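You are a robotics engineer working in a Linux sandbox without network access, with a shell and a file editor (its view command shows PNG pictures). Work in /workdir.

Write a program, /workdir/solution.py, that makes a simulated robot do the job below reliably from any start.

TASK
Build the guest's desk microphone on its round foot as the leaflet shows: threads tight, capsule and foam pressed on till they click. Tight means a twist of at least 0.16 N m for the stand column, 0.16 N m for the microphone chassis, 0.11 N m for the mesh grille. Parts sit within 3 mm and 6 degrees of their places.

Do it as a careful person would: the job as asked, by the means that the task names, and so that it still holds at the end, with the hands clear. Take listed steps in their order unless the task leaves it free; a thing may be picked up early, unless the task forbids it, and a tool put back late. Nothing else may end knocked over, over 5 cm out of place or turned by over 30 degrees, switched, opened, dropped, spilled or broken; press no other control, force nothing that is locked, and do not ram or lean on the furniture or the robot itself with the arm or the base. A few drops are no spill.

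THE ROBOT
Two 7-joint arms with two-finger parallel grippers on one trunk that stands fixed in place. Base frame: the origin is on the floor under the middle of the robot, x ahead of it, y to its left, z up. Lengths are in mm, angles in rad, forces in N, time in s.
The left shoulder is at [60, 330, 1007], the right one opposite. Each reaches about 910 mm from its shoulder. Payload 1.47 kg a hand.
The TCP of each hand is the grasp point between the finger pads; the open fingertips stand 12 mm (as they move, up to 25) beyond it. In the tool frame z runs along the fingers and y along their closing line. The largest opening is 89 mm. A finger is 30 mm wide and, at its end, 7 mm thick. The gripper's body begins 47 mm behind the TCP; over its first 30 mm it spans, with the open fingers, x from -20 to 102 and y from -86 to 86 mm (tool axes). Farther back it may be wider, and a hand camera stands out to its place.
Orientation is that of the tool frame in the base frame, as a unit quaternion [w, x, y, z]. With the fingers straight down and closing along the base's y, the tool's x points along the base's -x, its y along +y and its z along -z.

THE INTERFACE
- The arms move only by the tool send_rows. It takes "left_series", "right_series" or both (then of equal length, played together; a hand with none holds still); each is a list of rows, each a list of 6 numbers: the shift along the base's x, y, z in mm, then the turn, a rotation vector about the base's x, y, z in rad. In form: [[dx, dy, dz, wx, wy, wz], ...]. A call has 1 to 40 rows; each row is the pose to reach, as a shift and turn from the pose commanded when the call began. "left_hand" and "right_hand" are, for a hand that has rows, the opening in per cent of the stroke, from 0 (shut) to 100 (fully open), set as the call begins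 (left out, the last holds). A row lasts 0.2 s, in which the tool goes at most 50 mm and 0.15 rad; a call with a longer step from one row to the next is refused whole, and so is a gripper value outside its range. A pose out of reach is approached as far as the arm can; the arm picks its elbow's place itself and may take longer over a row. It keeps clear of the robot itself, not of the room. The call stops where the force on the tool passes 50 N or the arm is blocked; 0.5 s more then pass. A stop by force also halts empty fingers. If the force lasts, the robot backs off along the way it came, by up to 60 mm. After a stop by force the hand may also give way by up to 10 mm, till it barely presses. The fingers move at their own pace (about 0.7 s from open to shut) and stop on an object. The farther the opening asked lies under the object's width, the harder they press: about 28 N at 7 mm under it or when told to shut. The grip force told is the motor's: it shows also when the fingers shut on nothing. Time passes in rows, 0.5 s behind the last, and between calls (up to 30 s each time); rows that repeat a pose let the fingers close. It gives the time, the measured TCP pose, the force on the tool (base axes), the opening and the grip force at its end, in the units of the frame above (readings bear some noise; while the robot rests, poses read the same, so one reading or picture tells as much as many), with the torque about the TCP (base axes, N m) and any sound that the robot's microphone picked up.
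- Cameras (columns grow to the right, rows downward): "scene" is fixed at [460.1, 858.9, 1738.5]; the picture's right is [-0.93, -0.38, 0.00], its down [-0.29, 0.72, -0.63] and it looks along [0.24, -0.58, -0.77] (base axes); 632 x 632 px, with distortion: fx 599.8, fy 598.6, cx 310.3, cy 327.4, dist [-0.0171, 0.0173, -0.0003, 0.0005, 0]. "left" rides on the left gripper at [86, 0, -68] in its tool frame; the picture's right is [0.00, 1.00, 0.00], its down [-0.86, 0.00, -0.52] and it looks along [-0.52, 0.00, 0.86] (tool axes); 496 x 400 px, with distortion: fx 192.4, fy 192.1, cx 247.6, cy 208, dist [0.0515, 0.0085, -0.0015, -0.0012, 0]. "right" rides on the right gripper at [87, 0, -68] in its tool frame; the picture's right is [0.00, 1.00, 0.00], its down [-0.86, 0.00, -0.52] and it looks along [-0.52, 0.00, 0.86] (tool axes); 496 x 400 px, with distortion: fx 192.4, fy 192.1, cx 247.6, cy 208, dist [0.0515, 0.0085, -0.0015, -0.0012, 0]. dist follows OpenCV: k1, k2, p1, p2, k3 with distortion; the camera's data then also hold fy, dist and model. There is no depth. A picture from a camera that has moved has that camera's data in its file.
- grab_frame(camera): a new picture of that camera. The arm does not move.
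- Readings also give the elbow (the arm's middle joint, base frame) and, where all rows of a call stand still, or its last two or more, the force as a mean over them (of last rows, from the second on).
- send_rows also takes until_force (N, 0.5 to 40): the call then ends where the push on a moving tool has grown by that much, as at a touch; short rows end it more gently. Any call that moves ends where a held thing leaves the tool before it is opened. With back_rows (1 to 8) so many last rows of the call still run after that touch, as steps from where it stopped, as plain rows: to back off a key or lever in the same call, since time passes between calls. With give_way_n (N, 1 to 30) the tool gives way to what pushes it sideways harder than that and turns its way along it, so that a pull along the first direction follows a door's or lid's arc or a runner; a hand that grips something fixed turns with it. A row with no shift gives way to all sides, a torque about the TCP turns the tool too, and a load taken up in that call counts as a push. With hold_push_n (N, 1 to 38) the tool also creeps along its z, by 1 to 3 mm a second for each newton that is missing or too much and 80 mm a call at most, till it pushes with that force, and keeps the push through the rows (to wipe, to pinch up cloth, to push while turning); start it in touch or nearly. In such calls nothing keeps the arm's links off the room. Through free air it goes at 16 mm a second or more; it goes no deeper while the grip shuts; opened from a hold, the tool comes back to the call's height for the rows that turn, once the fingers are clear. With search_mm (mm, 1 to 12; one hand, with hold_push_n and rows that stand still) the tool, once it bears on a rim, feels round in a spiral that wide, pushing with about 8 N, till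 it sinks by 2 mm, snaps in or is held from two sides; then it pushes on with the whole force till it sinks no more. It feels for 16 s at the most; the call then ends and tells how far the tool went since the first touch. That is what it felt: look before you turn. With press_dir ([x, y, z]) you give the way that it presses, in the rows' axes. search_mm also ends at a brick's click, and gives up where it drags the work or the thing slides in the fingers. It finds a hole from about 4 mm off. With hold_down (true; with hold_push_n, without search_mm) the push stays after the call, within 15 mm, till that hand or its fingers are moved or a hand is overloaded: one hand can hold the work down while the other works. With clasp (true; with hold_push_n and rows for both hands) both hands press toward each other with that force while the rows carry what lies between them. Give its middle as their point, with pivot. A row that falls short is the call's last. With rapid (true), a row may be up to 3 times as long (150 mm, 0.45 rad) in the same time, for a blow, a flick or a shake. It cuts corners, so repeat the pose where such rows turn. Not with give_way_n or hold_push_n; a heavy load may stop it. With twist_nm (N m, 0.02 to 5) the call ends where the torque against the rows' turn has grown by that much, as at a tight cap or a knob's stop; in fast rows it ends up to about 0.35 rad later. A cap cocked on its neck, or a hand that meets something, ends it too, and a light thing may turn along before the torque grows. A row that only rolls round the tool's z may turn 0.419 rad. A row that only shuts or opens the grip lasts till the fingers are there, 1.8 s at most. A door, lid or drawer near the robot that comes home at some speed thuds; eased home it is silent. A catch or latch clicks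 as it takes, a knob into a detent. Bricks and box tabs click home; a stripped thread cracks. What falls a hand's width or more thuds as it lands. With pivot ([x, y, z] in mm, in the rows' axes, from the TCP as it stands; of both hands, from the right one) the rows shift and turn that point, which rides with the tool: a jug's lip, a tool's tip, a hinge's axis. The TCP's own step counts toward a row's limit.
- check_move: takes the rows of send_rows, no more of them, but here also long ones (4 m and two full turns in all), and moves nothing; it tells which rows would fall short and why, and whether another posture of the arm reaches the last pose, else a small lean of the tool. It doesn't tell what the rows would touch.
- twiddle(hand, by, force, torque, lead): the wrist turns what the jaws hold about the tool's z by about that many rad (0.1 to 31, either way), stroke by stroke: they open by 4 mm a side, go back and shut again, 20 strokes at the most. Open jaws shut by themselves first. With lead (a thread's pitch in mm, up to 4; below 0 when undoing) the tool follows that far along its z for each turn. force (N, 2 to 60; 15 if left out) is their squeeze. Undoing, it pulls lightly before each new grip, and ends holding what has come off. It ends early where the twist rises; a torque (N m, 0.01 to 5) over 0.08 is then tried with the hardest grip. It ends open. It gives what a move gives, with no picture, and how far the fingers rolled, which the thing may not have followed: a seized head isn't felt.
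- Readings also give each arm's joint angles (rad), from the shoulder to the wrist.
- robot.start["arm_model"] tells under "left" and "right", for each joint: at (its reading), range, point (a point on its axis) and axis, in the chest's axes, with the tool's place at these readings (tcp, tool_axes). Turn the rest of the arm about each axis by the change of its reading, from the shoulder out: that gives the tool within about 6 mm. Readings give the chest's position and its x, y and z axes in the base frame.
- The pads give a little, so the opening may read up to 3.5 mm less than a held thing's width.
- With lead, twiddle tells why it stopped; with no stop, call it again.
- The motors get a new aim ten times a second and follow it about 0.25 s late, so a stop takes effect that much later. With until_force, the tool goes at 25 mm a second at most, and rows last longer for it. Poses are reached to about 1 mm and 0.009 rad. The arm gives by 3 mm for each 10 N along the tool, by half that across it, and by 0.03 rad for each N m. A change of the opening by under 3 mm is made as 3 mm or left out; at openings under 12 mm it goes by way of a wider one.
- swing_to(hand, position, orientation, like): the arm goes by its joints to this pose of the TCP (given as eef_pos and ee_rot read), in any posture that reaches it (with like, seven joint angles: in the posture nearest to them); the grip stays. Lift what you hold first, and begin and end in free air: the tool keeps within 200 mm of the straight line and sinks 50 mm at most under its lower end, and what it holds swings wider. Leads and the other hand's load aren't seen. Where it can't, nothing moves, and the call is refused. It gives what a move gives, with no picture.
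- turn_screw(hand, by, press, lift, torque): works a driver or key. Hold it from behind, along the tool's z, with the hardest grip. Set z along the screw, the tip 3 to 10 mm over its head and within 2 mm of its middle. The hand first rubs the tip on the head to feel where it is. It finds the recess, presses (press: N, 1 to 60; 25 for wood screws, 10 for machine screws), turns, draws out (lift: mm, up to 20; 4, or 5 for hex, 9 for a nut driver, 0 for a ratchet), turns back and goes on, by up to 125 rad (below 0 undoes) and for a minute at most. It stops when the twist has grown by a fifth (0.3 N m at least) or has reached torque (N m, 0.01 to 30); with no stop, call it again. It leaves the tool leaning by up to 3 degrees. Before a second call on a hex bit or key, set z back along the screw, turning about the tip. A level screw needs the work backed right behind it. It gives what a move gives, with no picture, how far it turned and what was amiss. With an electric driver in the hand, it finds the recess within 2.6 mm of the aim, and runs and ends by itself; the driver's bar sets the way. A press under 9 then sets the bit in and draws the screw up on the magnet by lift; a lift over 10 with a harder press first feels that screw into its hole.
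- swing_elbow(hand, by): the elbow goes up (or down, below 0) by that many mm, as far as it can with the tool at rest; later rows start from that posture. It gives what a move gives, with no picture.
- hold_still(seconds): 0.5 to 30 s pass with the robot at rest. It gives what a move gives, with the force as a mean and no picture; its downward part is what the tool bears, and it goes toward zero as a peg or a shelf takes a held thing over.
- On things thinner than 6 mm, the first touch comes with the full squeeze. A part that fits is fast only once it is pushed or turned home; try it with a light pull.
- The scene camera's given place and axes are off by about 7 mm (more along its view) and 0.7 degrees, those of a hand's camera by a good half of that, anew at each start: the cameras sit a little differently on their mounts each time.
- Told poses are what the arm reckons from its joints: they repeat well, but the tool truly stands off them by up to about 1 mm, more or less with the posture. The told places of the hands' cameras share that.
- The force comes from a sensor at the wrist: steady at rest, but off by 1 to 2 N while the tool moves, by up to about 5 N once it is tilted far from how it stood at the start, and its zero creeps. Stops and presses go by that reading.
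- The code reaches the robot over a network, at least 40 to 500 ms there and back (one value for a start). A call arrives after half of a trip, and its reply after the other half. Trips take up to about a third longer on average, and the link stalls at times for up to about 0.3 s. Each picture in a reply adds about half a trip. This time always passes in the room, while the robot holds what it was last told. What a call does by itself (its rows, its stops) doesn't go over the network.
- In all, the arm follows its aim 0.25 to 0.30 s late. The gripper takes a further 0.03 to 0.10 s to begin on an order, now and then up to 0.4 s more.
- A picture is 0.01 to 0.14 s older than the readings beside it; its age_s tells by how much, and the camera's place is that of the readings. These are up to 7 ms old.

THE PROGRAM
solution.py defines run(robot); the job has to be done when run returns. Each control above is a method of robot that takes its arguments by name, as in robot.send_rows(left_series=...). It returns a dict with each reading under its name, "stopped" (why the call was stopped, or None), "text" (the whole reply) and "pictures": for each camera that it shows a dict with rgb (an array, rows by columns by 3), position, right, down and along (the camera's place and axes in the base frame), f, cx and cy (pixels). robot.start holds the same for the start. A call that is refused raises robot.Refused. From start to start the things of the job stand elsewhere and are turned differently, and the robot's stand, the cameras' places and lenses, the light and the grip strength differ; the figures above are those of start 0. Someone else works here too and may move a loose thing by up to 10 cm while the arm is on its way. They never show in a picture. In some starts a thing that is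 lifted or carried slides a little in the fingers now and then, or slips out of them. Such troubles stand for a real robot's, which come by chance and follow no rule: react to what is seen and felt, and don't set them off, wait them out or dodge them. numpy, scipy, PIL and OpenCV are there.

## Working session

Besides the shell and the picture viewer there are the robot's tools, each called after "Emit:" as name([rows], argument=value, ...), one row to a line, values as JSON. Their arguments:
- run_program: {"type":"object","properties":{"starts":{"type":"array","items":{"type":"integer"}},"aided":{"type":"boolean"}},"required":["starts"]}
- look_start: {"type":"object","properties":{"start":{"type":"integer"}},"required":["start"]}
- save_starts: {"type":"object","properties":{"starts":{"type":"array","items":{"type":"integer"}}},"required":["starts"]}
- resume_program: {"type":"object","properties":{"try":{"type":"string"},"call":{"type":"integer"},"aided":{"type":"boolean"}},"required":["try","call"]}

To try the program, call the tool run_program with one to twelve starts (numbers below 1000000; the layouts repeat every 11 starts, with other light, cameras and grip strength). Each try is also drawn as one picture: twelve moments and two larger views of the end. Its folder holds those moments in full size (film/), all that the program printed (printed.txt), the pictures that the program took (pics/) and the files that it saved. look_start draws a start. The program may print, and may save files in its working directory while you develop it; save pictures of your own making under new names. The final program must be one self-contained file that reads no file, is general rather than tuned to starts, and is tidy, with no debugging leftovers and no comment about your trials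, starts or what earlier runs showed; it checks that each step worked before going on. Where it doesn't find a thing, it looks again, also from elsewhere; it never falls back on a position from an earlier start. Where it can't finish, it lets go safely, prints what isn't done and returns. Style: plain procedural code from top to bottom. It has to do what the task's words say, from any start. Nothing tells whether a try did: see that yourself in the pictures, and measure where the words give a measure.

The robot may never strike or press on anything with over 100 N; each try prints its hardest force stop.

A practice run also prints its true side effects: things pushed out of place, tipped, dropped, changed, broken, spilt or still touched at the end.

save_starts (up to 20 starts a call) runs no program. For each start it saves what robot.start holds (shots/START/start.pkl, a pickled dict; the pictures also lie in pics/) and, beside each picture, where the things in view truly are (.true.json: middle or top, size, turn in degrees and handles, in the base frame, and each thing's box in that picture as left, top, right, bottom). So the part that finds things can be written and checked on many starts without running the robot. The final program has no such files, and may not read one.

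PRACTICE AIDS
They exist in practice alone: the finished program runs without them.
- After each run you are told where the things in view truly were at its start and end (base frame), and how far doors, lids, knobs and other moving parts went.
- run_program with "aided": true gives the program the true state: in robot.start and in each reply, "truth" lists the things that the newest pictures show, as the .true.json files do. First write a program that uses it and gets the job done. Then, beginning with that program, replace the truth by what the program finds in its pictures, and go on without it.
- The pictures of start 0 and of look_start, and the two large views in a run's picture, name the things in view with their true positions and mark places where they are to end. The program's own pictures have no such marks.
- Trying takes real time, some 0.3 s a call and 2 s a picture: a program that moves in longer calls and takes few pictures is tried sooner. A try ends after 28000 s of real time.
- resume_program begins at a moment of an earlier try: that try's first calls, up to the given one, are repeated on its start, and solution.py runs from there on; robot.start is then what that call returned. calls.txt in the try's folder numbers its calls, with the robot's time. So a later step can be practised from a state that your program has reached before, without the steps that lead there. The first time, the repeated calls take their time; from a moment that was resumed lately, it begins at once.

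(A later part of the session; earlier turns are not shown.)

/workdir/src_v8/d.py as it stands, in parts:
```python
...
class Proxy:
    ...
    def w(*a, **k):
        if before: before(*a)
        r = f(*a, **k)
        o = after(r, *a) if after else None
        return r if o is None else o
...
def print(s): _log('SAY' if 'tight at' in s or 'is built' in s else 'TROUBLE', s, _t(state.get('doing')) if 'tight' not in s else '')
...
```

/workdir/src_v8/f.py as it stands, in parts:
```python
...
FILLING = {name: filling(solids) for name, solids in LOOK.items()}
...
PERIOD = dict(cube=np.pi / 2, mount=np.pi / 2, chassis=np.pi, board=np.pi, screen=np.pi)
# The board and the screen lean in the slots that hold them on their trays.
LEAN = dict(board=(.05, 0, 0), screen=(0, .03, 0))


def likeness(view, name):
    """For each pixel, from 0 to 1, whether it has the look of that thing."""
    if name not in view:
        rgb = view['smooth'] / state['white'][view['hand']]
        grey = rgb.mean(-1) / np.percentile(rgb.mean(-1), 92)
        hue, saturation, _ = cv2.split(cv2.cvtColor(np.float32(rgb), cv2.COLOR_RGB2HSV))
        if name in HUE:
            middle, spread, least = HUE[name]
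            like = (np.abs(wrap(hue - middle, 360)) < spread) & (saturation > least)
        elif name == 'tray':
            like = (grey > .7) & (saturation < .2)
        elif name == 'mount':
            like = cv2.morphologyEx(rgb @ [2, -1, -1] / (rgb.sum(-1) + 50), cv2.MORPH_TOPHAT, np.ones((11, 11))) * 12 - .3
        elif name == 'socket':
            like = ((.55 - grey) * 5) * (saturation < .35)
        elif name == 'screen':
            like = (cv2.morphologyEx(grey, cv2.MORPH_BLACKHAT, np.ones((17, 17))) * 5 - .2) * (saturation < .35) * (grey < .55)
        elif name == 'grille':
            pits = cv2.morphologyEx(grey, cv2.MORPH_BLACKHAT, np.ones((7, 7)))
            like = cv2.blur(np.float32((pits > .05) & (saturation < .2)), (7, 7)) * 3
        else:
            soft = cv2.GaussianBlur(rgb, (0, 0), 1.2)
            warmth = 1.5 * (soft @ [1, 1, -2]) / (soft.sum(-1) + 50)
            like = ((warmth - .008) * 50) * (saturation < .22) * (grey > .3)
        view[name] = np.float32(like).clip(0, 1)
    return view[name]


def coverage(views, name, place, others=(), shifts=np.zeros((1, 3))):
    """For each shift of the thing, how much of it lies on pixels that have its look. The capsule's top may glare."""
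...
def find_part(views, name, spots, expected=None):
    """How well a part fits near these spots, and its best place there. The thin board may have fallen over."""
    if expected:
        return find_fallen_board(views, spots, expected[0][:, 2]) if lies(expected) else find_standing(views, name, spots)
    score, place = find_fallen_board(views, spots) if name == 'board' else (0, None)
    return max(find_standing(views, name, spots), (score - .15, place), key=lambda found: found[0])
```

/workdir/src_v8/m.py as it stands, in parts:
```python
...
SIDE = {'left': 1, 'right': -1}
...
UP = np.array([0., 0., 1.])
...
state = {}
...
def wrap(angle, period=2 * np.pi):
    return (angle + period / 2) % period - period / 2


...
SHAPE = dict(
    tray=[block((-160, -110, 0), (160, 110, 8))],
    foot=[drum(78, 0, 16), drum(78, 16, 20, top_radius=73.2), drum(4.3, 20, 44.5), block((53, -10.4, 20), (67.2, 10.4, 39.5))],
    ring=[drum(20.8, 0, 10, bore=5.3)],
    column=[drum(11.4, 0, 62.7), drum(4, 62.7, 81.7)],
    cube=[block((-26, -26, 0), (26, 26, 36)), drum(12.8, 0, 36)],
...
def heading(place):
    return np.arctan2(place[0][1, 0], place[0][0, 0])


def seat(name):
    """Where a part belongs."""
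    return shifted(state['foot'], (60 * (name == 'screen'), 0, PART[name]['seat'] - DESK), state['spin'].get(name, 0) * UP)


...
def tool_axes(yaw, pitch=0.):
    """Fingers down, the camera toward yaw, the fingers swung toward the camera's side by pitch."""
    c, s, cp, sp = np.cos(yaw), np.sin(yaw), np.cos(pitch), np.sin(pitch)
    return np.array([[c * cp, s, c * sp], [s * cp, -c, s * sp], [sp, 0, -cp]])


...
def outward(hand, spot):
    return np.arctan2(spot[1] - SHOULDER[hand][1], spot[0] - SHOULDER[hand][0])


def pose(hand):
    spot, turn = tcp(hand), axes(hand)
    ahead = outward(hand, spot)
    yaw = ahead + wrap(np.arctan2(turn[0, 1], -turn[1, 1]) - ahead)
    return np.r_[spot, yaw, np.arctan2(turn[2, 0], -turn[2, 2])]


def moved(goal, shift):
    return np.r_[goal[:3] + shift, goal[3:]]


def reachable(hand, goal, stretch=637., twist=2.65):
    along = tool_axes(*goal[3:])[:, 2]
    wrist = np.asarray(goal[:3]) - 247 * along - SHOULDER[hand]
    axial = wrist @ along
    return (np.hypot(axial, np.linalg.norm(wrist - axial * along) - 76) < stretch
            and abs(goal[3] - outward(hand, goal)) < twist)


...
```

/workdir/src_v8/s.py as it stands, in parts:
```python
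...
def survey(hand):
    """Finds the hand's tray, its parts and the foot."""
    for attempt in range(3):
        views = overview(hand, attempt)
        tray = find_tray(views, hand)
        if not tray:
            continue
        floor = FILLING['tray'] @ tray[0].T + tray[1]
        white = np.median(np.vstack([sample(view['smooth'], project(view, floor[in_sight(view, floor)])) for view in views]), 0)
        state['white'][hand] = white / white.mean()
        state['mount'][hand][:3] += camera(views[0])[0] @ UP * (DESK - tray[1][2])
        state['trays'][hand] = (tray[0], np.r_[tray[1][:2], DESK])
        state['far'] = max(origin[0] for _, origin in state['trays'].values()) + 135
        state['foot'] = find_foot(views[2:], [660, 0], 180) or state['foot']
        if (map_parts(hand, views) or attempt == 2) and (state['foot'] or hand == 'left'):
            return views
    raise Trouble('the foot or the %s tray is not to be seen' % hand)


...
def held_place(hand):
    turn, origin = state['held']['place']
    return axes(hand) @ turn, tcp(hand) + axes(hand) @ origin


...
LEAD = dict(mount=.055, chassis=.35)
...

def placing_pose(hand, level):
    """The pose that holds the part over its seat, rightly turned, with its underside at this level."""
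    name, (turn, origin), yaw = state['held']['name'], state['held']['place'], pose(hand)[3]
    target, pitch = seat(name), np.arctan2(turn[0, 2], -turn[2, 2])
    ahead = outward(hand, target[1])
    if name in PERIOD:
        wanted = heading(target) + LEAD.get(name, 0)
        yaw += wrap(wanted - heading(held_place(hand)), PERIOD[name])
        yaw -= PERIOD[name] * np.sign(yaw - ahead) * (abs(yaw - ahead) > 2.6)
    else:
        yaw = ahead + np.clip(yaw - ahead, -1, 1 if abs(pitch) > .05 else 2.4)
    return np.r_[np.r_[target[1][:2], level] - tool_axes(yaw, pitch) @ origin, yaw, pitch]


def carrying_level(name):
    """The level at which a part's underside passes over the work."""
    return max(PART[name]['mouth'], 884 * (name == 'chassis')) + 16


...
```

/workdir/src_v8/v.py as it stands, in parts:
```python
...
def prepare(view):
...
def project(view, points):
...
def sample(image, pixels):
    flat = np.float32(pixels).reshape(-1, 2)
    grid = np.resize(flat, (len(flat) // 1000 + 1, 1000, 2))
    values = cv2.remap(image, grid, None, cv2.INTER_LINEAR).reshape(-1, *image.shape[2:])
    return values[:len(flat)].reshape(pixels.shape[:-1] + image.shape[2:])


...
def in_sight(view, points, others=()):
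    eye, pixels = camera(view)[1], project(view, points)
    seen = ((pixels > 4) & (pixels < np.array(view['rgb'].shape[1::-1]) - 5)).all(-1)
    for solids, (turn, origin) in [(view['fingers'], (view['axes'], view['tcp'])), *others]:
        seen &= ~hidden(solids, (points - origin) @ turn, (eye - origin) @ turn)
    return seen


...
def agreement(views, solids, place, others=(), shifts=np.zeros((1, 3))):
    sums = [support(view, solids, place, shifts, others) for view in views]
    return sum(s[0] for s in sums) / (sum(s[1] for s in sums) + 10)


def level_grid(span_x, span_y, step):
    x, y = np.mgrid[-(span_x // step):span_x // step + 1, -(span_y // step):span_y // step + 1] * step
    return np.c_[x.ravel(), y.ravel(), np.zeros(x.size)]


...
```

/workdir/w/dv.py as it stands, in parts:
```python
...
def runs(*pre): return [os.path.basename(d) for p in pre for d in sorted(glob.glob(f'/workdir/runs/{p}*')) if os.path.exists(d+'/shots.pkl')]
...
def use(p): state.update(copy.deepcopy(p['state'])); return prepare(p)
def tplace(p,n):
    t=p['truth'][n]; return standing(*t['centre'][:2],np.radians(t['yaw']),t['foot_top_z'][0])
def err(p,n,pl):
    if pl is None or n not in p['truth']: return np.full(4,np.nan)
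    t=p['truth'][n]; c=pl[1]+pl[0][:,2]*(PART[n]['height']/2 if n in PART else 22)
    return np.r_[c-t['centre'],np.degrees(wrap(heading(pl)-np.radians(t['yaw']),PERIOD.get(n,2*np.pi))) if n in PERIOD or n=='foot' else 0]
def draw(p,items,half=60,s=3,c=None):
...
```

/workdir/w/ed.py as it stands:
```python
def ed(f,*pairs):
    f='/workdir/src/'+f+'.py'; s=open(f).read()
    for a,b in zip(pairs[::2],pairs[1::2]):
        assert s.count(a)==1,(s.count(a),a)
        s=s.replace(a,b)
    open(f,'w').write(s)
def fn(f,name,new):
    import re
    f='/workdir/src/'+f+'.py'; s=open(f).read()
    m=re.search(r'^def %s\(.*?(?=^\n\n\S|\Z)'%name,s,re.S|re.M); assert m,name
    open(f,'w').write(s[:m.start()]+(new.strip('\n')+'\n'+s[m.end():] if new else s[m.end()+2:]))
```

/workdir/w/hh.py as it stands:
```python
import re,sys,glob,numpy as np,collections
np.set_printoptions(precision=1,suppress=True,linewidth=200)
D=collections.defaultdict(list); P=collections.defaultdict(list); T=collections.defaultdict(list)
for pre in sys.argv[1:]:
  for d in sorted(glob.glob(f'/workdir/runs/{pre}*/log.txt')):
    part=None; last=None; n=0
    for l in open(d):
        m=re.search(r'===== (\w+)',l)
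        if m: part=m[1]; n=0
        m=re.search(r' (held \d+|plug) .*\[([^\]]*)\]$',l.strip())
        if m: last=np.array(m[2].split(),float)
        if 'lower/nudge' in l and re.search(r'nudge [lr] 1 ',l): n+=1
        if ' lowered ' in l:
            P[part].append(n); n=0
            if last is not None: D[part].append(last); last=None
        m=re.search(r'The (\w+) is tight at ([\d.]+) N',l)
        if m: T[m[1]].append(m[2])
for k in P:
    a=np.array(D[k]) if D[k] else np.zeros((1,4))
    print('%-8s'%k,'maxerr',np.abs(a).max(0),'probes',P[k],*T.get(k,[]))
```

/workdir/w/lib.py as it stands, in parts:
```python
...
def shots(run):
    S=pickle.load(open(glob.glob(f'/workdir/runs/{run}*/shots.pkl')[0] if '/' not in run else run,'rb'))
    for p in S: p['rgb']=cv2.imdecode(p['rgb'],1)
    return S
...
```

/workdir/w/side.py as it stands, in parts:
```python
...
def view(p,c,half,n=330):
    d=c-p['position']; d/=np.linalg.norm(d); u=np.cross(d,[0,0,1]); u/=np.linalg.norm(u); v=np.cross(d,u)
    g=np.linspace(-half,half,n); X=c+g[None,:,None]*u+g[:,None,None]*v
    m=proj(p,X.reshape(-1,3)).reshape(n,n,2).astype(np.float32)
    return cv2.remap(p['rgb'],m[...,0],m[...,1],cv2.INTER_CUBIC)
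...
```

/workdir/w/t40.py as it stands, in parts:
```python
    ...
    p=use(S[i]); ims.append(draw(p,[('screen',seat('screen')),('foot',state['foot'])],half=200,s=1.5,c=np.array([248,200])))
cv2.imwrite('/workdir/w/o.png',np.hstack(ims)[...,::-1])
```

```bash
cd /workdir && grep -v "   \. " runs/041_start83/log.txt | grep -E "column|cal" | cut -c1-160 | head -40; echo; grep -v "   \. " runs/041_start87/log.txt | grep -E "find column|find chassis|TROUBLE" | cut -c1-160 | head -20; cd w; cat > t41.py <<'E'
from dv import *
rows=[]
for run,idx in (('041_start83',(0,24,29)),('041_start87',(0,2,28))):
    S=shots(run); ims=[]; ls=[]
    for i in idx:
        p=use(S[i]); print(run,i,p['tag'],state['white'])
        pl=tplace(p,'column'); c=project(p,pl[1]+40*UP)
        ims.append(draw(p,[('column',pl)],half=70,s=2,c=c))
        q=dict(p); q['rgb']=np.uint8(np.repeat(likeness(p,'column')[...,None],3,2)*255)
        ims.append(draw(q,[('column',pl)],half=70,s=2,c=c))
        print(agreement([p],SHAPE['column'],pl),coverage([p],'column',pl))
    rows.append(np.hstack(ims))
cv2.imwrite('/workdir/w/o.png',np.vstack(rows)[...,::-1])
E
python3 t41.py
```

```text
  12    16 find column [0, 1, 2, 3] 0.32 [-2.8  0.  -0.1  0. ] 
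  38    76 cal right [-1.   3.1 -3.5] [-0.3  1.  -0.   0.6] <foot 577 50 z750 y-91 t0>
  49   101 cal left [-1.9 -0.6  2.1] [0.1 1.1 0.  0.2] <foot 577 50 z750 y-91 t0>
  49   101 find column [0, 1, 2, 3] 0.33 [-0.3  0.5 -0.   0. ] 
  67   160 ===== column
  69   165 find column [24] 0.1 [ 11.8 -27.7   0.    0. ] BAD
  69   165 TROUBLE The column: it is no longer where it was seen. <column -14 264 z754 y-86 t0>
  81   181 find column [25, 26, 27, 28] 0.31 [-0.2  0.6 -0.   0. ] 
  83   194 find column [29] 0.09 [-13.9 -58.5   0.    0. ] BAD
  83   194 TROUBLE The column: it is no longer where it was seen. <column -14 264 z754 y-86 t0>
  86   198 seated 30 None <column -14 264 z754 y-86 t0> False
  97   211 find column [31, 32, 33, 34] 0.29 [-0.4  0.2  0.   0. ] 
  99   223 find column [35] 0.33 [-0.2  0.8  0.1  0. ] 
 101   227 find column [35, 36] 0.02 [ 40.9 -86.3   0.    0. ] BAD
 101   227 TROUBLE The column: it is no longer where it was seen. <column -14 264 z754 y-86 t0>
 104   233 seated 37 None <column -14 264 z754 y-86 t0> False
 115   249 find column [38, 39, 40, 41] 0.02 [ 35.4 -70.2   0.    0. ] BAD
 115   249 find column [38, 39, 40, 41] 0.14 [242.4  45.2  -4.    0. ] BAD
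 117   261 find column [42] 0.2 [296.   99.9  -4.    0. ] BAD
 119   264 find column [43] 0.23 [415.9  72.7  -4.    0. ] BAD
 119   264 TROUBLE The column: it stands out of reach. <column -14 264 z754 y-86 t0>
 122   271 seated 44 None <column -14 264 z754 y-86 t0> False
 133   285 find column [45, 46, 47, 48] 0.02 [ 33.1 -89.6   0.    0. ] BAD
 133   285 find column [45, 46, 47, 48] 0.02 [ 33.1 -89.6   0.    0. ] BAD
 133   285 TROUBLE The column: it is not to be seen standing anywhere. <column -14 264 z754 y-86 t0>
 136   298 seated 49 None <column -14 264 z754 y-86 t0> False
 147   313 find column [50, 51, 52, 53] 0.3 [-0.3 -0.2 -0.   0. ] 
 149   325 find column [54] 0.12 [ -2.4 -30.4  -0.    0. ] BAD
 151   330 find column [55] 0.36 [-1.2  0.6  0.1  0. ] 
 153   333 find column [56] 0.09 [ -0.6 -40.9  -0.    0. ] BAD
 153   333 TROUBLE The column: it is no longer where it was seen. <column -14 264 z754 y-86 t0>
 156   341 seated 57 None <column -14 264 z754 y-86 t0> False
 167   357 find column [58, 59, 60, 61] 0.02 [ 22.6 -62.6  -0.    0. ] BAD
 167   357 find column [58, 59, 60, 61] 0.12 [ 234.7 -210.8   -4.     0. ] BAD
 169   370 find column [62] 0.06 [ 255.6 -264.1   -4.     0. ] BAD
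 169   370 TROUBLE The column: it is no longer where it was seen. <column -14 264 z754 y-86 t0>
 172   375 seated 63 None <column -14 264 z754 y-86 t0> False
 183   388 find column [64, 65, 66, 67] 0.3 [-0.1  0.3 -0.   0. ] 
 185   400 find column [68] 0.33 [-0.3  0.6  0.1  0. ] 
 187   404 find column [68, 69] 0.02 [ 11.3 -58.   -0.    0. ] BAD

  12    20 find column [0, 1, 2, 3] 0.03 [ 36.8 -51.2   0.    0. ] BAD
  12    20 find column [0, 1, 2, 3] 0.03 [ 36.9 -51.    0.    0. ] BAD
  20    40 find column [4, 5, 6, 7] 0.02 [ 24.5 -55.4  -0.    0. ] BAD
  20    40 find column [4, 5, 6, 7] 0.02 [ 33.8 -68.9  -0.    0. ] BAD
  28    61 find column [8, 9, 10, 11] 0.32 [-5.8  2.9 -0.   0. ] 
  37    83 find chassis [12, 13, 14, 15] 0.4 [-2.5  3.4 -0.3 -0.6] 
  65   157 find column [8, 9, 10, 11] 0.36 [0.4 0.1 0.  0. ] 
  65   157 find chassis [12, 13, 14, 15] 0.41 [ 1.9  0.2  0.2 -0.3] 
  91   228 find column [33] 0.06 [ 14.7 -38.5   0.    0. ] BAD
  91   228 TROUBLE The column: it is no longer where it was seen. <column -13 285 z754 y-85 t0>
 103   245 find column [34, 35, 36, 37] 0.32 [-0.3 -0.1  0.   0. ] 
 105   257 find column [38] 0.4 [1.1 1.  0.1 0. ] 
 107   261 find column [38, 39] 0.43 [ 1.   0.1 -0.2  0. ] 
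 225   460 find chassis [55] 0.31 [ 1.4 -0.2  0.  -0.6] 
 227   466 find chassis [55, 56] 0.4 [ 1.4  0.3 -0.3 -1.6] 
041_start83 0 overview {'left': array([1., 1., 1.]), 'right': array([1., 1., 1.])}
[0.24] [0.]
041_start83 24 approach {'left': array([0.96, 1.  , 1.04], dtype=float32), 'right': array([0.99, 1.  , 1.01], dtype=float32)}
[0.48] [0.72]
041_start83 29 approach {'left': array([0.96, 1.  , 1.04], dtype=float32), 'right': array([0.99, 1.  , 1.01], dtype=float32)}
[0.47] [0.71]
041_start87 0 overview {'left': array([1., 1., 1.]), 'right': array([1., 1., 1.])}
[0.1] [0.]
041_start87 2 overview {'left': array([1., 1., 1.]), 'right': array([1., 1., 1.])}
[0.29] [0.]
041_start87 28 approach {'left': array([0.96, 1.  , 1.04], dtype=float32), 'right': array([0.99, 0.99, 1.02], dtype=float32)}
[0.48] [0.79]
```

View /workdir/w/o.png

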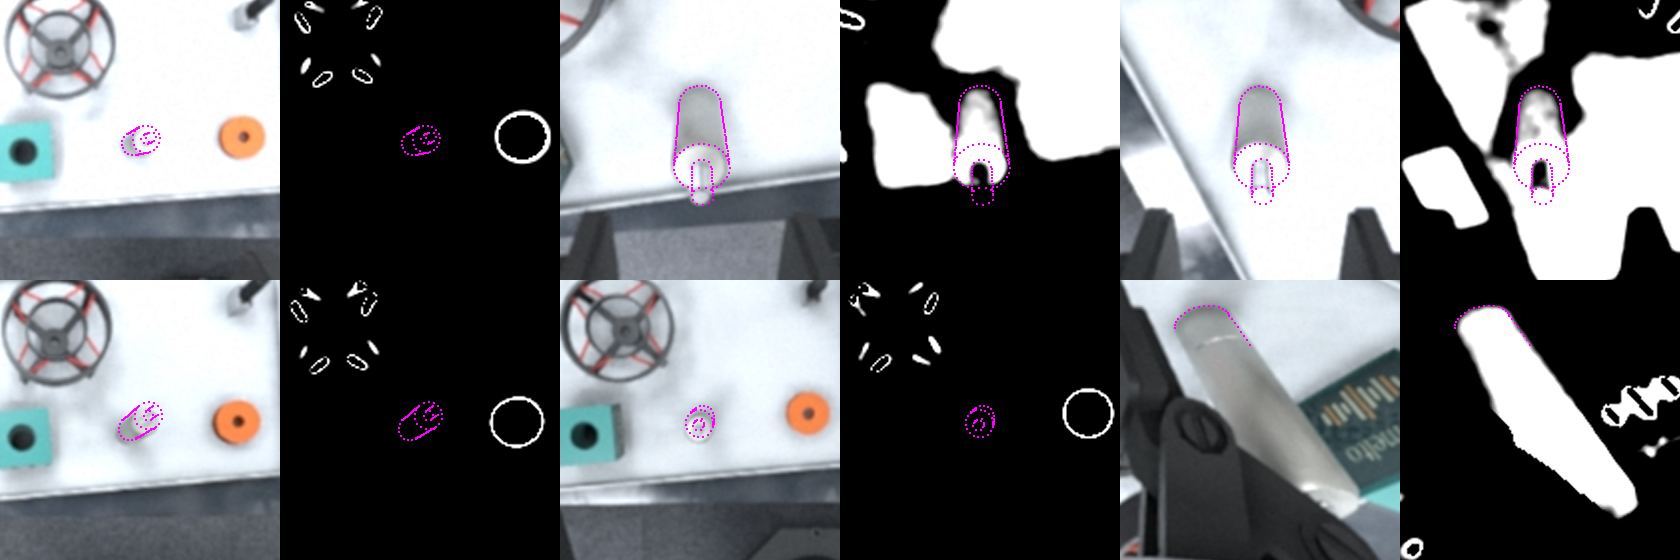

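```bash
cd /workdir/w && cat t7.py; cat sc.py; ls /workdir/runs | awk -F_ '{print $1}' | uniq -c | tr '\n' ' '; du -sh /workdir/runs; df -h /workdir | tail -1
```

```text
from dv import *
names=sys.argv[1].split(',')
for r in runs(*sys.argv[2:]):
    S=shots(r); L=open(f'/workdir/runs/{r}/log.txt').read()
    done=set()
    for m in re.finditer(r'find (\w+) (\[.*?\]) ',L):
        n,ids=m[1],eval(m[2])
        if n not in names and names!=['all'] or (n,m[2]) in done: continue
        done.add((n,m[2]))
        V=[prepare(S[i]) for i in ids]; p=V[-1]
        if len(ids)>2:
            use([q for q in S if q['tag']=='approach'][0]); t,o=state['trays'][p['hand']]; spots=level_grid(156,106,4)@t.T+o
        else: use(p); spots=level_grid(120,120,3)+state['loose'][n][1]
        sc,pl=find_part(V,n,spots); print(r,n,ids,'%.2f'%sc,err(p,n,pl))
import glob,re,sys,collections,numpy as np
D=collections.defaultdict(list)
for pre in sys.argv[1:]:
  for f in glob.glob(f'/workdir/runs/{pre}*/log.txt'):
    for l in open(f):
        m=re.search(r' find (\w+) \[([^\]]*)\] ([-\d.]+)',l)
        if m: D[m[1],len(m[2].split(','))>2,'BAD' in l].append(float(m[3]))
for n in 'ring column cube mount chassis board sleeve capsule grille foam screen'.split():
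    print(n,*['%s%s %s'%('ov' if o else 'near','BAD' if b else '',sorted(D[n,o,b])[-4:] if b else sorted(D[n,o,b])[:3]+[np.median(D[n,o,b]).round(2).item()]) for o in (1,0) for b in (0,1) if D[n,o,b]])
      1 002       1 003       1 004       1 005       1 006       1 007       1 008       1 009       1 010       1 011       1 012       1 013       1 014       2 015      10 016       3 017       2 018      11 019       7 020       4 021       5 022       5 023       6 024       1 025       1 026      10 027       1 028       1 029       1 030       1 031       1 032       1 033       1 034       1 035      10 036      10 037      11 038       1 039       1 040      11 041 4.9G	/workdir/runs
/dev/vda        252G  6.4G   75G   8% /
```

```bash
cd /workdir && awk '$1>=398 && $1<=450' runs/041_start93/log.txt | cut -c1-230
```

```text
 398   679    . approach/travel/move r 23 [ 706.1 -368.9  870.8] F [0.2 0.  0.4] 0.01 w 81.9 q [-0.4  1.2 -2.2] <foam 147 -391 z754 y-93 t0>  
 399   686 find foam [64] 0.65 [1.4 0.9 0.1 0. ] 
 400   686    . approach/travel/move r 2 [ 732.3 -338.5  845.5] F [0.2 0.  0.3] 0.01 w 81.9 q [-0.4  1.2 -2.2] <foam 161 -328 z754 y-87 t0>  
 401   688 find foam [64, 65] 0.19 [-14.6 -71.2   0.    0. ] BAD
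 402   688    . approach/travel/move r 2 [ 758.3 -305.   870.9] F [ 0.5 -0.4 -0.1] 0.02 w 81.9 q [-0.5  1.4 -2.4] <foam 165 -312 z754 y-87 t0>  
 403   690 find foam [66] 0.67 [0.1 1.7 0.1 0. ] 
 404   690    . approach/travel/move r 2 [ 730.3 -290.3  873.3] F [ 0.4 -0.2 -0.1] 0.02 w 81.9 q [-0.5  1.  -2.2] <foam 165 -312 z754 y-87 t0>  
 405   692 find foam [67] 0.65 [1.1 1.5 0.2 0. ] 
 406   692    . approach/travel/move r 2 [ 752.  -257.7  847.8] F [ 0.5 -0.8  1. ] 0.03 w 81.9 q [-0.6  1.1 -2.2] <foam 165 -312 z754 y-87 t0>  
 407   694 find foam [67, 68] 0.68 [0.6 1.3 0.5 0. ] 
 408   694    . fit_part/pick_up/move r 1 [ 751.8 -257.2  839.6] F [ 0.4 -0.4  0.2] 0.02 w 81.9 q [-0.6  1.1 -2.2] <foam 165 -312 z754 y-87 t0>  
 409   696    . pick_up/descend/move r 9 [ 752.1 -258.4  796.8] F [ 0.1 -0.7  0.1] 0.02 w 81.9 q [-0.6  1.  -2.2] <foam 165 -312 z754 y-87 t0>  
 410   698    . pick_up/take_hold/grip r 1 [ 751.9 -258.1  797. ] F [ 0.1 -0.8  0.6] 0.02 w 54.4 q [-0.6  1.  -2.2] <foam 165 -311 z754 y-87 t0>  
 411   700 hold foam 54.4 [ 2.6 -0.1] [ 4.3 -0.  42.3] [ 0.6 -0.1  0.5  0. ]
 412   700    . fit_part/pick_up/move r 5 [ 751.8 -257.9  844.6] F [ 0.4 -0.6 -0.1] 0.01 w 54.4 q [-0.6  1.1 -2.2] <foam 165 -311 z802 y-87 t0>  
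 413   702 held 70 [ 4.  -0.  41.5] [0.6 0.  1.  0. ]
 414   702    . bring_over/travel/move r 24 [ 586.9   33.1 1041.2] F [ 0.1 -0.5  0.2] 0.02 w 54.4 q [-0.5  1.9 -1. ] <foam 0 -20 z998 y-139 t1>  ['right hand out of reach, approached as far as the arm can: row 24 (row 24: the arm 
 414   708 TROUBLE The foam: the arm fell short of its goal. <foam 0 -20 z998 y-139 t1>
 415   708    . fit/free_hand/nudge r 1 [ 586.8   33.1 1040.8] F [ 0.  -0.4  0.1] 0.01 w 54.4 q [-0.5  1.9 -1. ] <foam -1 -20 z998 y-139 t1>  
 416   709    . free_hand/travel/move r 22 [ 752.4 -258.2  845.5] F [ 0.4 -0.6 -0.1] 0.02 w 54.4 q [-0.6  1.1 -2.2] <foam 166 -311 z803 y-87 t0>  
 417   715    . fit/free_hand/move r 14 [ 752.4 -258.6  794.1] F [ 0.3 -0.5  2. ] 0.01 w 54.7 q [-0.6  1.  -2.2] <foam 165 -311 z754 y-87 t0>  ['stopped in row 14 (right hand): the held thing left the tool; the commanded pose is n
 419   718    . fit/free_hand/move r 2 [ 752.1 -258.2  792.3] F [0.2 0.1 0.8] 0.02 w 54.4 q [-0.6  1.  -2.2] <foam 165 -311 z754 y-87 t0>  
 420   720    . free_hand/let_go/grip r 1 [ 752.1 -258.3  792.3] F [ 0.4 -0.3  0.4] 0.01 w 82.5 q [-0.6  1.  -2.2] <foam 165 -311 z754 y-87 t0>  
 421   721    . fit/free_hand/nudge r 5 [ 751.6 -258.3  851.6] F [ 0.5 -0.5 -0.3] 0.01 w 82.5 q [-0.6  1.1 -2.2] <foam 165 -311 z754 y-87 t0>  
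 422   723    . withdraw/travel/move r 20 [ 430.  -330.3 1000.2] F [ 0.4 -0.9 -0.1] 0.05 w 82.5 q [ 0.3  1.  -0.2] <foam 165 -311 z754 y-87 t0>  
 423   728    . find_again/unfold/move r 2 [ 429.9 -330.4 1060.2] F [ 1.2 -0.6 -0.4] 0.03 w 82.5 q [ 0.3  1.2 -0.2] <foam 165 -311 z754 y-87 t0>  
 424   729    . fit/find_again/unfold r 0 [ 499.8 -370.  1059.6] F [ 0.5 -0.9 -0.4] 0.06 w 82.5 q [ 0.4  1.  -0.4] <foam 165 -311 z754 y-87 t0>  
 425   730    . find_again/overview/move r 2 [ 500.2 -380.1 1036.1] F [ 1.3 -0.9  0.3] 0.08 w 88.7 q [ 0.6  0.7 -0.6] <foam 165 -311 z754 y-87 t0>  
 427   731    . find_again/overview/move r 5 [ 399.6 -250.7 1034.2] F [ 1.7 -1.3 -0.2] 0.16 w 88.7 q [ 0.8  0.7 -0.3] <foam 165 -311 z754 y-87 t0>  
 429   734    . find_again/overview/move r 5 [ 590.6 -269.3 1035.3] F [ 1.7 -0.5  0.2] 0.05 w 88.7 q [ 0.5  0.7 -0.2] <foam 165 -311 z754 y-87 t0>  
 431   736    . find_again/overview/move r 5 [ 559.7  -79.9 1034.5] F [ 1.3 -1.   0.1] 0.09 w 88.7 q [0.5 0.7 0.2] <foam 165 -311 z754 y-87 t0>  
 432   738 find foam [72, 73, 74, 75] 0.72 [1.9 0.  0.1 0. ] 
 433   738    . approach/travel/move r 20 [ 733.2 -291.1  873. ] F [0.3 0.1 0.2] 0.01 w 81.9 q [ 0.5  1.  -2.8] <foam 165 -311 z754 y-87 t0>  
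 434   744 find foam [76] 0.65 [1.1 0.5 0.1 0. ] 
 435   744    . approach/travel/move r 2 [ 753.2 -259.6  847.1] F [ 0.4 -0.4  0. ] 0.04 w 81.9 q [ 0.5  1.1 -2.7] <foam 165 -311 z754 y-87 t0>  
 436   746 find foam [76, 77] 0.67 [0.5 0.6 0.4 0. ] 
 437   746    . fit_part/pick_up/move r 1 [ 751.3 -257.7  839.2] F [ 0.8 -0.5  0.2] 0.02 w 81.9 q [ 0.5  1.  -2.7] <foam 165 -311 z754 y-87 t0>  
 438   748    . pick_up/descend/move r 9 [ 752.3 -257.2  796.5] F [ 0.3 -0.5  0.5] 0.03 w 81.9 q [ 0.5  1.  -2.7] <foam 165 -311 z754 y-87 t0>  
 439   750    . pick_up/take_hold/grip r 1 [ 752.3 -257.1  796.6] F [ 0.3 -0.4  0.7] 0.03 w 54.4 q [ 0.5  1.  -2.7] <foam 166 -310 z754 y-86 t0>  
 440   752 hold foam 54.4 [ 2.6 -0.1] [ 4.1 -0.  42. ] [ 0.2 -0.2  0.4  0. ]
 441   752    . fit_part/pick_up/move r 5 [ 752.5 -256.4  845.6] F [ 0.2 -0.3  0.5] 0.01 w 54.4 q [ 0.5  1.1 -2.7] <foam 166 -310 z803 y-86 t0>  
 442   754 held 79 [ 3.8 -0.  42.1] [0.6 0.4 0.4 0. ]
 443   754    . bring_over/travel/move r 36 [ 566.8   55.  1041.4] F [ 0.1 -0.2  0.1] 0.01 w 54.4 q [ 0.3  1.9 -1.1] <foam -21 1 z999 y-142 t1>  ['right hand out of reach, approached as far as the arm can: row 36 (row 36: the arm 
 443   762 TROUBLE The foam: the arm fell short of its goal. <foam -21 1 z999 y-142 t1>
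 444   762    . fit/free_hand/nudge r 1 [ 566.7   55.5 1041. ] F [ 0.2 -0.3  0.1] 0.02 w 54.4 q [ 0.3  1.9 -1.1] <foam -21 2 z998 y-142 t1>  
 445   763    . free_hand/travel/move r 23 [ 752.  -257.   844.9] F [ 0.5 -0.6 -0.2] 0.03 w 54.4 q [ 0.5  1.  -2.7] <foam 165 -310 z802 y-86 t1>  
 446   769    . fit/free_hand/move r 14 [ 753.1 -257.3  793.3] F [ 0.3 -0.9  2.8] 0.01 w 54.7 q [ 0.5  0.9 -2.7] <foam 166 -310 z754 y-86 t0>  ['stopped in row 14 (right hand): the held thing left the tool; the commanded pose is n
 448   773    . fit/free_hand/move r 1 [ 752.6 -257.5  791.8] F [-0.1 -0.6  1.4] 0.01 w 54.4 q [ 0.5  0.9 -2.7] <foam 166 -310 z754 y-85 t0>  
 449   775    . free_hand/let_go/grip r 1 [ 752.7 -257.4  791.5] F [ 0.6 -0.5  0.6] 0.02 w 81.3 q [ 0.5  0.9 -2.7] <foam 166 -310 z754 y-85 t0>  
 450   776    . fit/free_hand/nudge r 5 [ 752.1 -256.6  852.5] F [ 0.1 -0.5 -0.4] 0.02 w 81.3 q [ 0.5  1.1 -2.7] <foam 166 -310 z754 y-85 t0>  
```

```bash
cd /workdir/w && cat > t42.py <<'E'
from dv import *
out=[]
for r in runs('019','020','024','027','036','037','038','041'):
    S=shots(r); A=[q for q in S if q['tag']=='approach']
    if not A: continue
    use(A[0])
    for h in SIDE:
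        V=[prepare(q) for q in S if q['tag']=='overview' and q['hand']==h][:4]
        t=state['trays'][h]; floor=FILLING['tray']@t[0].T+t[1]
        px=np.vstack([sample(v['smooth'],project(v,floor[in_sight(v,floor)])) for v in V])
        ok=px.max(1)<248; w=np.median(px,0); w2=np.median(px[ok],0)
        r3=np.median((px/px.mean(1,keepdims=True))[ok&(px.mean(1)>.8*w.mean())],0)
        out.append((1-ok.mean(),r,h,w.round(),(100*w/w.mean()).round(1),(100*w2/w2.mean()).round(1),(100*r3).round(1)))
out.sort(key=lambda o:-o[0])
for o in out[:14]+out[-3:]: print('%.2f'%o[0],*o[1:])
print(len(out), np.percentile([o[3].mean() for o in out],[0,10,50,90,100]))
E
python3 t42.py
```

```text
0.53 027_start54 left [246. 247. 251.] [ 99.2  99.6 101.2] [ 98.3 100.5 101.2] [ 98.7  99.8 101.5]
0.47 041_start87 left [225. 234. 243.] [ 96.2 100.1 103.8] [ 95.6 100.3 104. ] [ 95.9 100.2 103.9]
0.42 019_start36 right [241. 240. 233.] [101.3 100.9  97.9] [102.  100.5  97.5] [100.5 101.   98.5]
0.42 020_start36 right [242. 241. 233.] [101.4 101.   97.6] [101.9 100.9  97.2] [100.5 101.1  98.5]
0.42 041_start84 left [239. 228. 221.] [104.2  99.3  96.5] [103.2 100.9  96. ] [104.1  99.3  96.6]
0.41 041_start83 left [221. 228. 235.] [ 97.   99.8 103.2] [ 95.5  99.9 104.6] [ 96.2  99.8 104. ]
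0.31 027_start54 right [226. 225. 228.] [100.   99.4 100.6] [100.5  99.2 100.3] [ 98.8  99.8 101.3]
0.30 041_start85 left [210. 219. 220.] [ 97.2 101.  101.8] [ 96.8 101.2 102. ] [ 97.  101.1 101.8]
0.29 036_start56 right [222. 221. 229.] [ 98.9  98.8 102.3] [ 99.3  98.6 102.1] [ 97.7  99.1 103.2]
0.29 037_start56 right [219. 220. 226.] [ 98.7  99.2 102.2] [100.2  97.9 101.9] [ 97.7  99.1 103.2]
0.28 038_start80 right [221. 219. 228.] [ 99.3  98.5 102.3] [ 99.3  98.5 102.2] [ 98.2  99.  102.8]
0.28 041_start92 right [218. 219. 228.] [ 98.2  99.  102.8] [ 99.4  98.2 102.4] [ 97.6  99.3 103. ]
0.26 037_start68 left [222. 221. 218.] [100.6 100.5  98.9] [101.2 100.2  98.6] [100.1 100.8  99.1]
0.24 027_start58 right [225. 228. 228.] [ 99.2 100.4 100.3] [ 98.9 100.5 100.6] [ 98.1 101.  100.9]
0.00 041_start88 left [172. 170. 176.] [ 99.8  98.5 101.7] [ 99.8  98.5 101.7] [ 99.3  98.9 101.8]
0.00 041_start89 left [184. 186. 183.] [100.2 100.8  99.1] [100.2 100.8  99.1] [ 99.8 100.7  99.5]
0.00 041_start90 left [164. 171. 180.] [ 95.5  99.6 105. ] [ 95.5  99.6 105. ] [ 95.1  99.6 105.3]
148 [157.67 180.33 197.17 220.97 248.  ]
```

```bash
cd /workdir/w && cat > e1.py <<'E'
from ed import *
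ed('f', "like = ((warmth - .008) * 50) * (saturation < .22) * (grey > .3)", "like = ((warmth - .008) * 50) * (saturation < .22) * (grey > .3) * (view['smooth'].max(-1) < GLARE)",
 "LEAN = dict(board=(.05, 0, 0), screen=(0, .03, 0))\n", "LEAN = dict(board=(.05, 0, 0), screen=(0, .03, 0))\n# Pixels this bright have lost their tint.\nGLARE = 248\n")
ed('s', """        white = np.median(np.vstack([sample(view['smooth'], project(view, floor[in_sight(view, floor)])) for view in views]), 0)
        state['white'][hand] = white / white.mean()
""", """        whites = np.vstack([sample(view['smooth'], project(view, floor[in_sight(view, floor)])) for view in views])
        state['white'][hand] = np.median([white / white.mean() for white in whites if 20 < white.max() < GLARE] or [np.ones(3)], 0)
""")
fn('s','placing_pose','''def placing_pose(hand, level):
    """The pose that holds the part over its seat, rightly turned, with its underside at this level."""
    name, (turn, origin), yaw = state['held']['name'], state['held']['place'], pose(hand)[3]
    target, pitch = seat(name), np.arctan2(turn[0, 2], -turn[2, 2])
    ahead = outward(hand, target[1])
    if name in PERIOD:
        yaw += wrap(heading(target) + LEAD.get(name, 0) - heading(held_place(hand)), PERIOD[name])
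    else:
        yaw = ahead + np.clip(yaw - ahead, -1, 1 if abs(pitch) > .05 else 2.4)
    top = np.r_[target[1][:2], carrying_level(name)]
    goals = [np.r_[top - tool_axes(a, pitch) @ origin, a, pitch] for a in yaw + PERIOD.get(name, .2) * np.arange(-20, 21) if abs(a - ahead) < 2.6]
    return moved(min(goals, key=lambda goal: abs(goal[3] - yaw) - 10 * reachable(hand, goal, 647)), (level - top[2]) * UP)
''')
E
python3 e1.py; cat ed.py; cat > t43.py <<'E'
from dv import *
names=sys.argv[1].split(',')
import collections
D=collections.defaultdict(list)
for r in runs(*sys.argv[2:]):
    S=shots(r); L=open(f'/workdir/runs/{r}/log.txt').read()
    A=[q for q in S if q['tag']=='approach']; use(A[0]); W={}
    for h in SIDE:
        V=[prepare(q) for q in S if q['tag']=='overview' and q['hand']==h][:4]
        t=state['trays'][h]; floor=FILLING['tray']@t[0].T+t[1]
        whites=np.vstack([sample(v['smooth'],project(v,floor[in_sight(v,floor)])) for v in V])
        W[h]=np.median([white / white.mean() for white in whites if 20 < white.max() < GLARE], 0)
    last={}
    for m in re.finditer(r'find (\w+) (\[.*?\]) ([-\d.]+)',L): last[m[1],m[2]]=float(m[3])
    for (n,ids),old in last.items():
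        ids=eval(ids)
        if n not in names: continue
        V=[prepare(dict(S[i])) for i in ids]; p=V[-1]
        if len(ids)>2:
            use(A[0] if ids[0]<20 else p); t,o=state['trays'][p['hand']]; spots=level_grid(156,106,4)@t.T+o
        else: use(p); spots=level_grid(120,120,3)+state['loose'][n][1]
        state['white']=W
        sc,pl=find_part(V,n,spots); e=err(p,n,pl); D[n,len(ids)>2].append((old,sc))
        if not np.linalg.norm(e[:2])<3.5 or sc<.2 or sc<.75*old: print(r,n,ids,old,'%.2f'%sc,e,flush=True)
for k,v in D.items(): print(k,len(v),np.percentile(v,[0,5,50],axis=0).T.ravel())
E
(OMP_NUM_THREADS=1 timeout 570 python3 t43.py column,chassis 041 038 > a.txt 2>&1 & OMP_NUM_THREADS=1 timeout 570 python3 t43.py column,chassis 037 027 > b.txt 2>&1; wait); cat a.txt b.txt
```

```text
def ed(f,*pairs):
    f='/workdir/src/'+f+'.py'; s=open(f).read()
    for a,b in zip(pairs[::2],pairs[1::2]):
        assert s.count(a)==1,(s.count(a),a)
        s=s.replace(a,b)
    open(f,'w').write(s)
def fn(f,name,new):
    import re
    f='/workdir/src/'+f+'.py'; s=open(f).read()
    m=re.search(r'^def %s\(.*?(?=^\n\n\S|\Z)'%name,s,re.S|re.M); assert m,name
    open(f,'w').write(s[:m.start()]+(new.strip('\n')+'\n'+s[m.end():] if new else s[m.end()+2:]))
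041_start83 column [42] 0.2 0.13 [366.61  -4.91  -4.     0.  ]
041_start83 column [43] 0.23 0.23 [415.91  72.7   -4.     0.  ]
041_start83 column [62] 0.06 0.06 [ 271.75 -180.34   -4.      0.  ]
('column', True) 32 [0.02 0.03 0.36 0.28 0.33 0.37]
('chassis', True) 22 [0.26 0.3  0.35 0.31 0.32 0.36]
('column', False) 55 [0.02 0.06 0.41 0.06 0.31 0.43]
('chassis', False) 42 [0.26 0.27 0.35 0.27 0.28 0.36]
037_start52 chassis [42] 0.26 0.28 [ 2.45 -7.3   0.01  2.22]
037_start55 chassis [4, 5, 6, 7] 0.33 0.34 [-1.97 -2.97  0.2   0.37]
027_start52 chassis [38] 0.21 0.28 [ 2.49 -7.69  0.01  2.07]
027_start55 chassis [4, 5, 6, 7] 0.3 0.34 [-2.13 -2.79  0.22  0.25]
('column', True) 21 [0.29 0.31 0.38 0.31 0.32 0.39]
('chassis', True) 23 [0.29 0.3  0.35 0.3  0.31 0.37]
('column', False) 42 [0.3  0.33 0.42 0.33 0.36 0.41]
('chassis', False) 42 [0.21 0.26 0.38 0.21 0.28 0.38]
```

```bash
cd /workdir && python3 w/sc.py 027 036 037 038 041; python3 w/hh.py 041 | cut -c1-220; grep -h " lean " runs/041*/log.txt | cut -c1-100
```

```text
ring ov [0.52, 0.55, 0.59, 0.65] near [0.69, 0.69, 0.69, 0.73]
column ov [0.26, 0.26, 0.27, 0.35] ovBAD [0.03, 0.03, 0.12, 0.14] near [0.3, 0.32, 0.33, 0.41] nearBAD [0.1, 0.12, 0.2, 0.23]
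cube ov [0.44, 0.45, 0.46, 0.6] near [0.55, 0.66, 0.67, 0.72]
mount ov [0.23, 0.28, 0.29, 0.4] near [0.28, 0.48, 0.48, 0.53]
chassis ov [0.18, 0.22, 0.24, 0.34] near [0.23, 0.26, 0.26, 0.38] nearBAD [0.21, 0.23, 0.27, 0.29]
board ov [0.1, 0.1, 0.1, 0.15] ovBAD [0.15, 0.16, 0.21, 0.22] near [0.31, 0.38, 0.4, 0.55] nearBAD [0.39, 0.39, 0.39, 0.42]
sleeve ov [0.23, 0.24, 0.24, 0.33] near [0.34, 0.39, 0.39, 0.48] nearBAD [0.49]
capsule ov [0.22, 0.23, 0.23, 0.34] near [0.19, 0.3, 0.32, 0.5] nearBAD [0.31, 0.48, 0.54]
grille ov [0.28, 0.28, 0.28, 0.39] near [0.29, 0.3, 0.31, 0.38] nearBAD [0.37, 0.38, 0.38, 0.39]
foam ov [0.57, 0.62, 0.63, 0.7] near [0.22, 0.6, 0.61, 0.66] nearBAD [0.19, 0.2]
screen ov [0.3, 0.31, 0.32, 0.41] ovBAD [0.15, 0.28, 0.33, 0.36] near [0.34, 0.35, 0.36, 0.45] nearBAD [0.08, 0.09, 0.1, 0.16]
ring     maxerr [1.  1.8 0.8 0. ] probes [0, 5, 0, 0, 1, 0, 0, 1, 0, 0, 0]
column   maxerr [1.  2.5 2.  0. ] probes [0, 0, 0, 0, 0, 0, 0, 0, 0, 0] 0.26 0.28 0.27 0.26 0.27 0.26 0.26 0.26 0.26 0.22
cube     maxerr [1.  0.9 0.7 1.2] probes [0, 0, 0, 0, 0, 0, 0, 0, 1, 0]
mount    maxerr [1.1 1.  1.9 2.5] probes [0, 0, 0, 1, 0, 0, 1, 0, 0, 0]
chassis  maxerr [1.5 1.1 1.5 9.4] probes [0, 0, 0, 0, 0, 0, 0, 0, 1, 0] 0.37 0.35 0.36 0.33 0.34 0.33 0.34 0.32 0.35 0.32
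board    maxerr [0.8 1.6 0.8 0.6] probes [0, 0, 0, 0, 0, 0, 0, 0, 0, 0]
sleeve   maxerr [1.4 1.2 2.3 0. ] probes [0, 0, 0, 0, 0, 0, 0, 0, 0, 0]
capsule  maxerr [2.4 2.  2.1 0. ] probes [0, 0, 0, 0, 0, 0, 0, 0, 0, 0]
grille   maxerr [0.9 1.3 1.6 0. ] probes [0, 0, 0, 0, 0, 0, 0, 0, 0, 0] 0.23 0.20 0.24 0.21 0.24 0.23 0.23 0.21 0.21 0.23
foam     maxerr [1.7 2.1 1.4 0. ] probes [5, 0, 3, 1, 0, 1, 0, 0, 3]
screen   maxerr [1.9 1.2 1.1 1.1] probes [0, 0, 0, 0, 0, 0, 0, 0, 0]
 493   758 lean 81 [0.2 0.5] <screen 0 -60 z770 y-90 t0>
 452   867 lean 78 [-0.2  3.2] <screen 1 -57 z770 y-90 t2>
 463   884 lean 80 [-0.5  1.6] <screen 1 -59 z770 y-90 t1>
 467   925 lean 78 [-0.2  2.1] <screen 0 -57 z770 y-90 t1>
 478   944 lean 80 [-0.2  2.1] <screen 0 -57 z770 y-90 t1>
 489   962 lean 82 [0.  3.6] <screen 0 -56 z770 y-90 t2>
 500   981 lean 84 [0.7 0.7] <screen 0 -58 z770 y-90 t1>
 493   923 lean 92 [-0.5  0. ] <screen 0 -61 z770 y-90 t0>
 439   896 lean 77 [-0.2 -1.1] <screen 1 -59 z770 y-89 t0>
 448   867 lean 78 [-0.   1.8] <screen 0 -58 z770 y-90 t1>
 445   896 lean 79 [ 0.5 -0. ] <screen -1 -60 z770 y-91 t0>
 459   808 lean 78 [ 0.9 -0.2] <screen -1 -60 z770 y-91 t0>
 480   812 lean 80 [-0.5  0.2] <screen 0 -59 z770 y-91 t0>
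```

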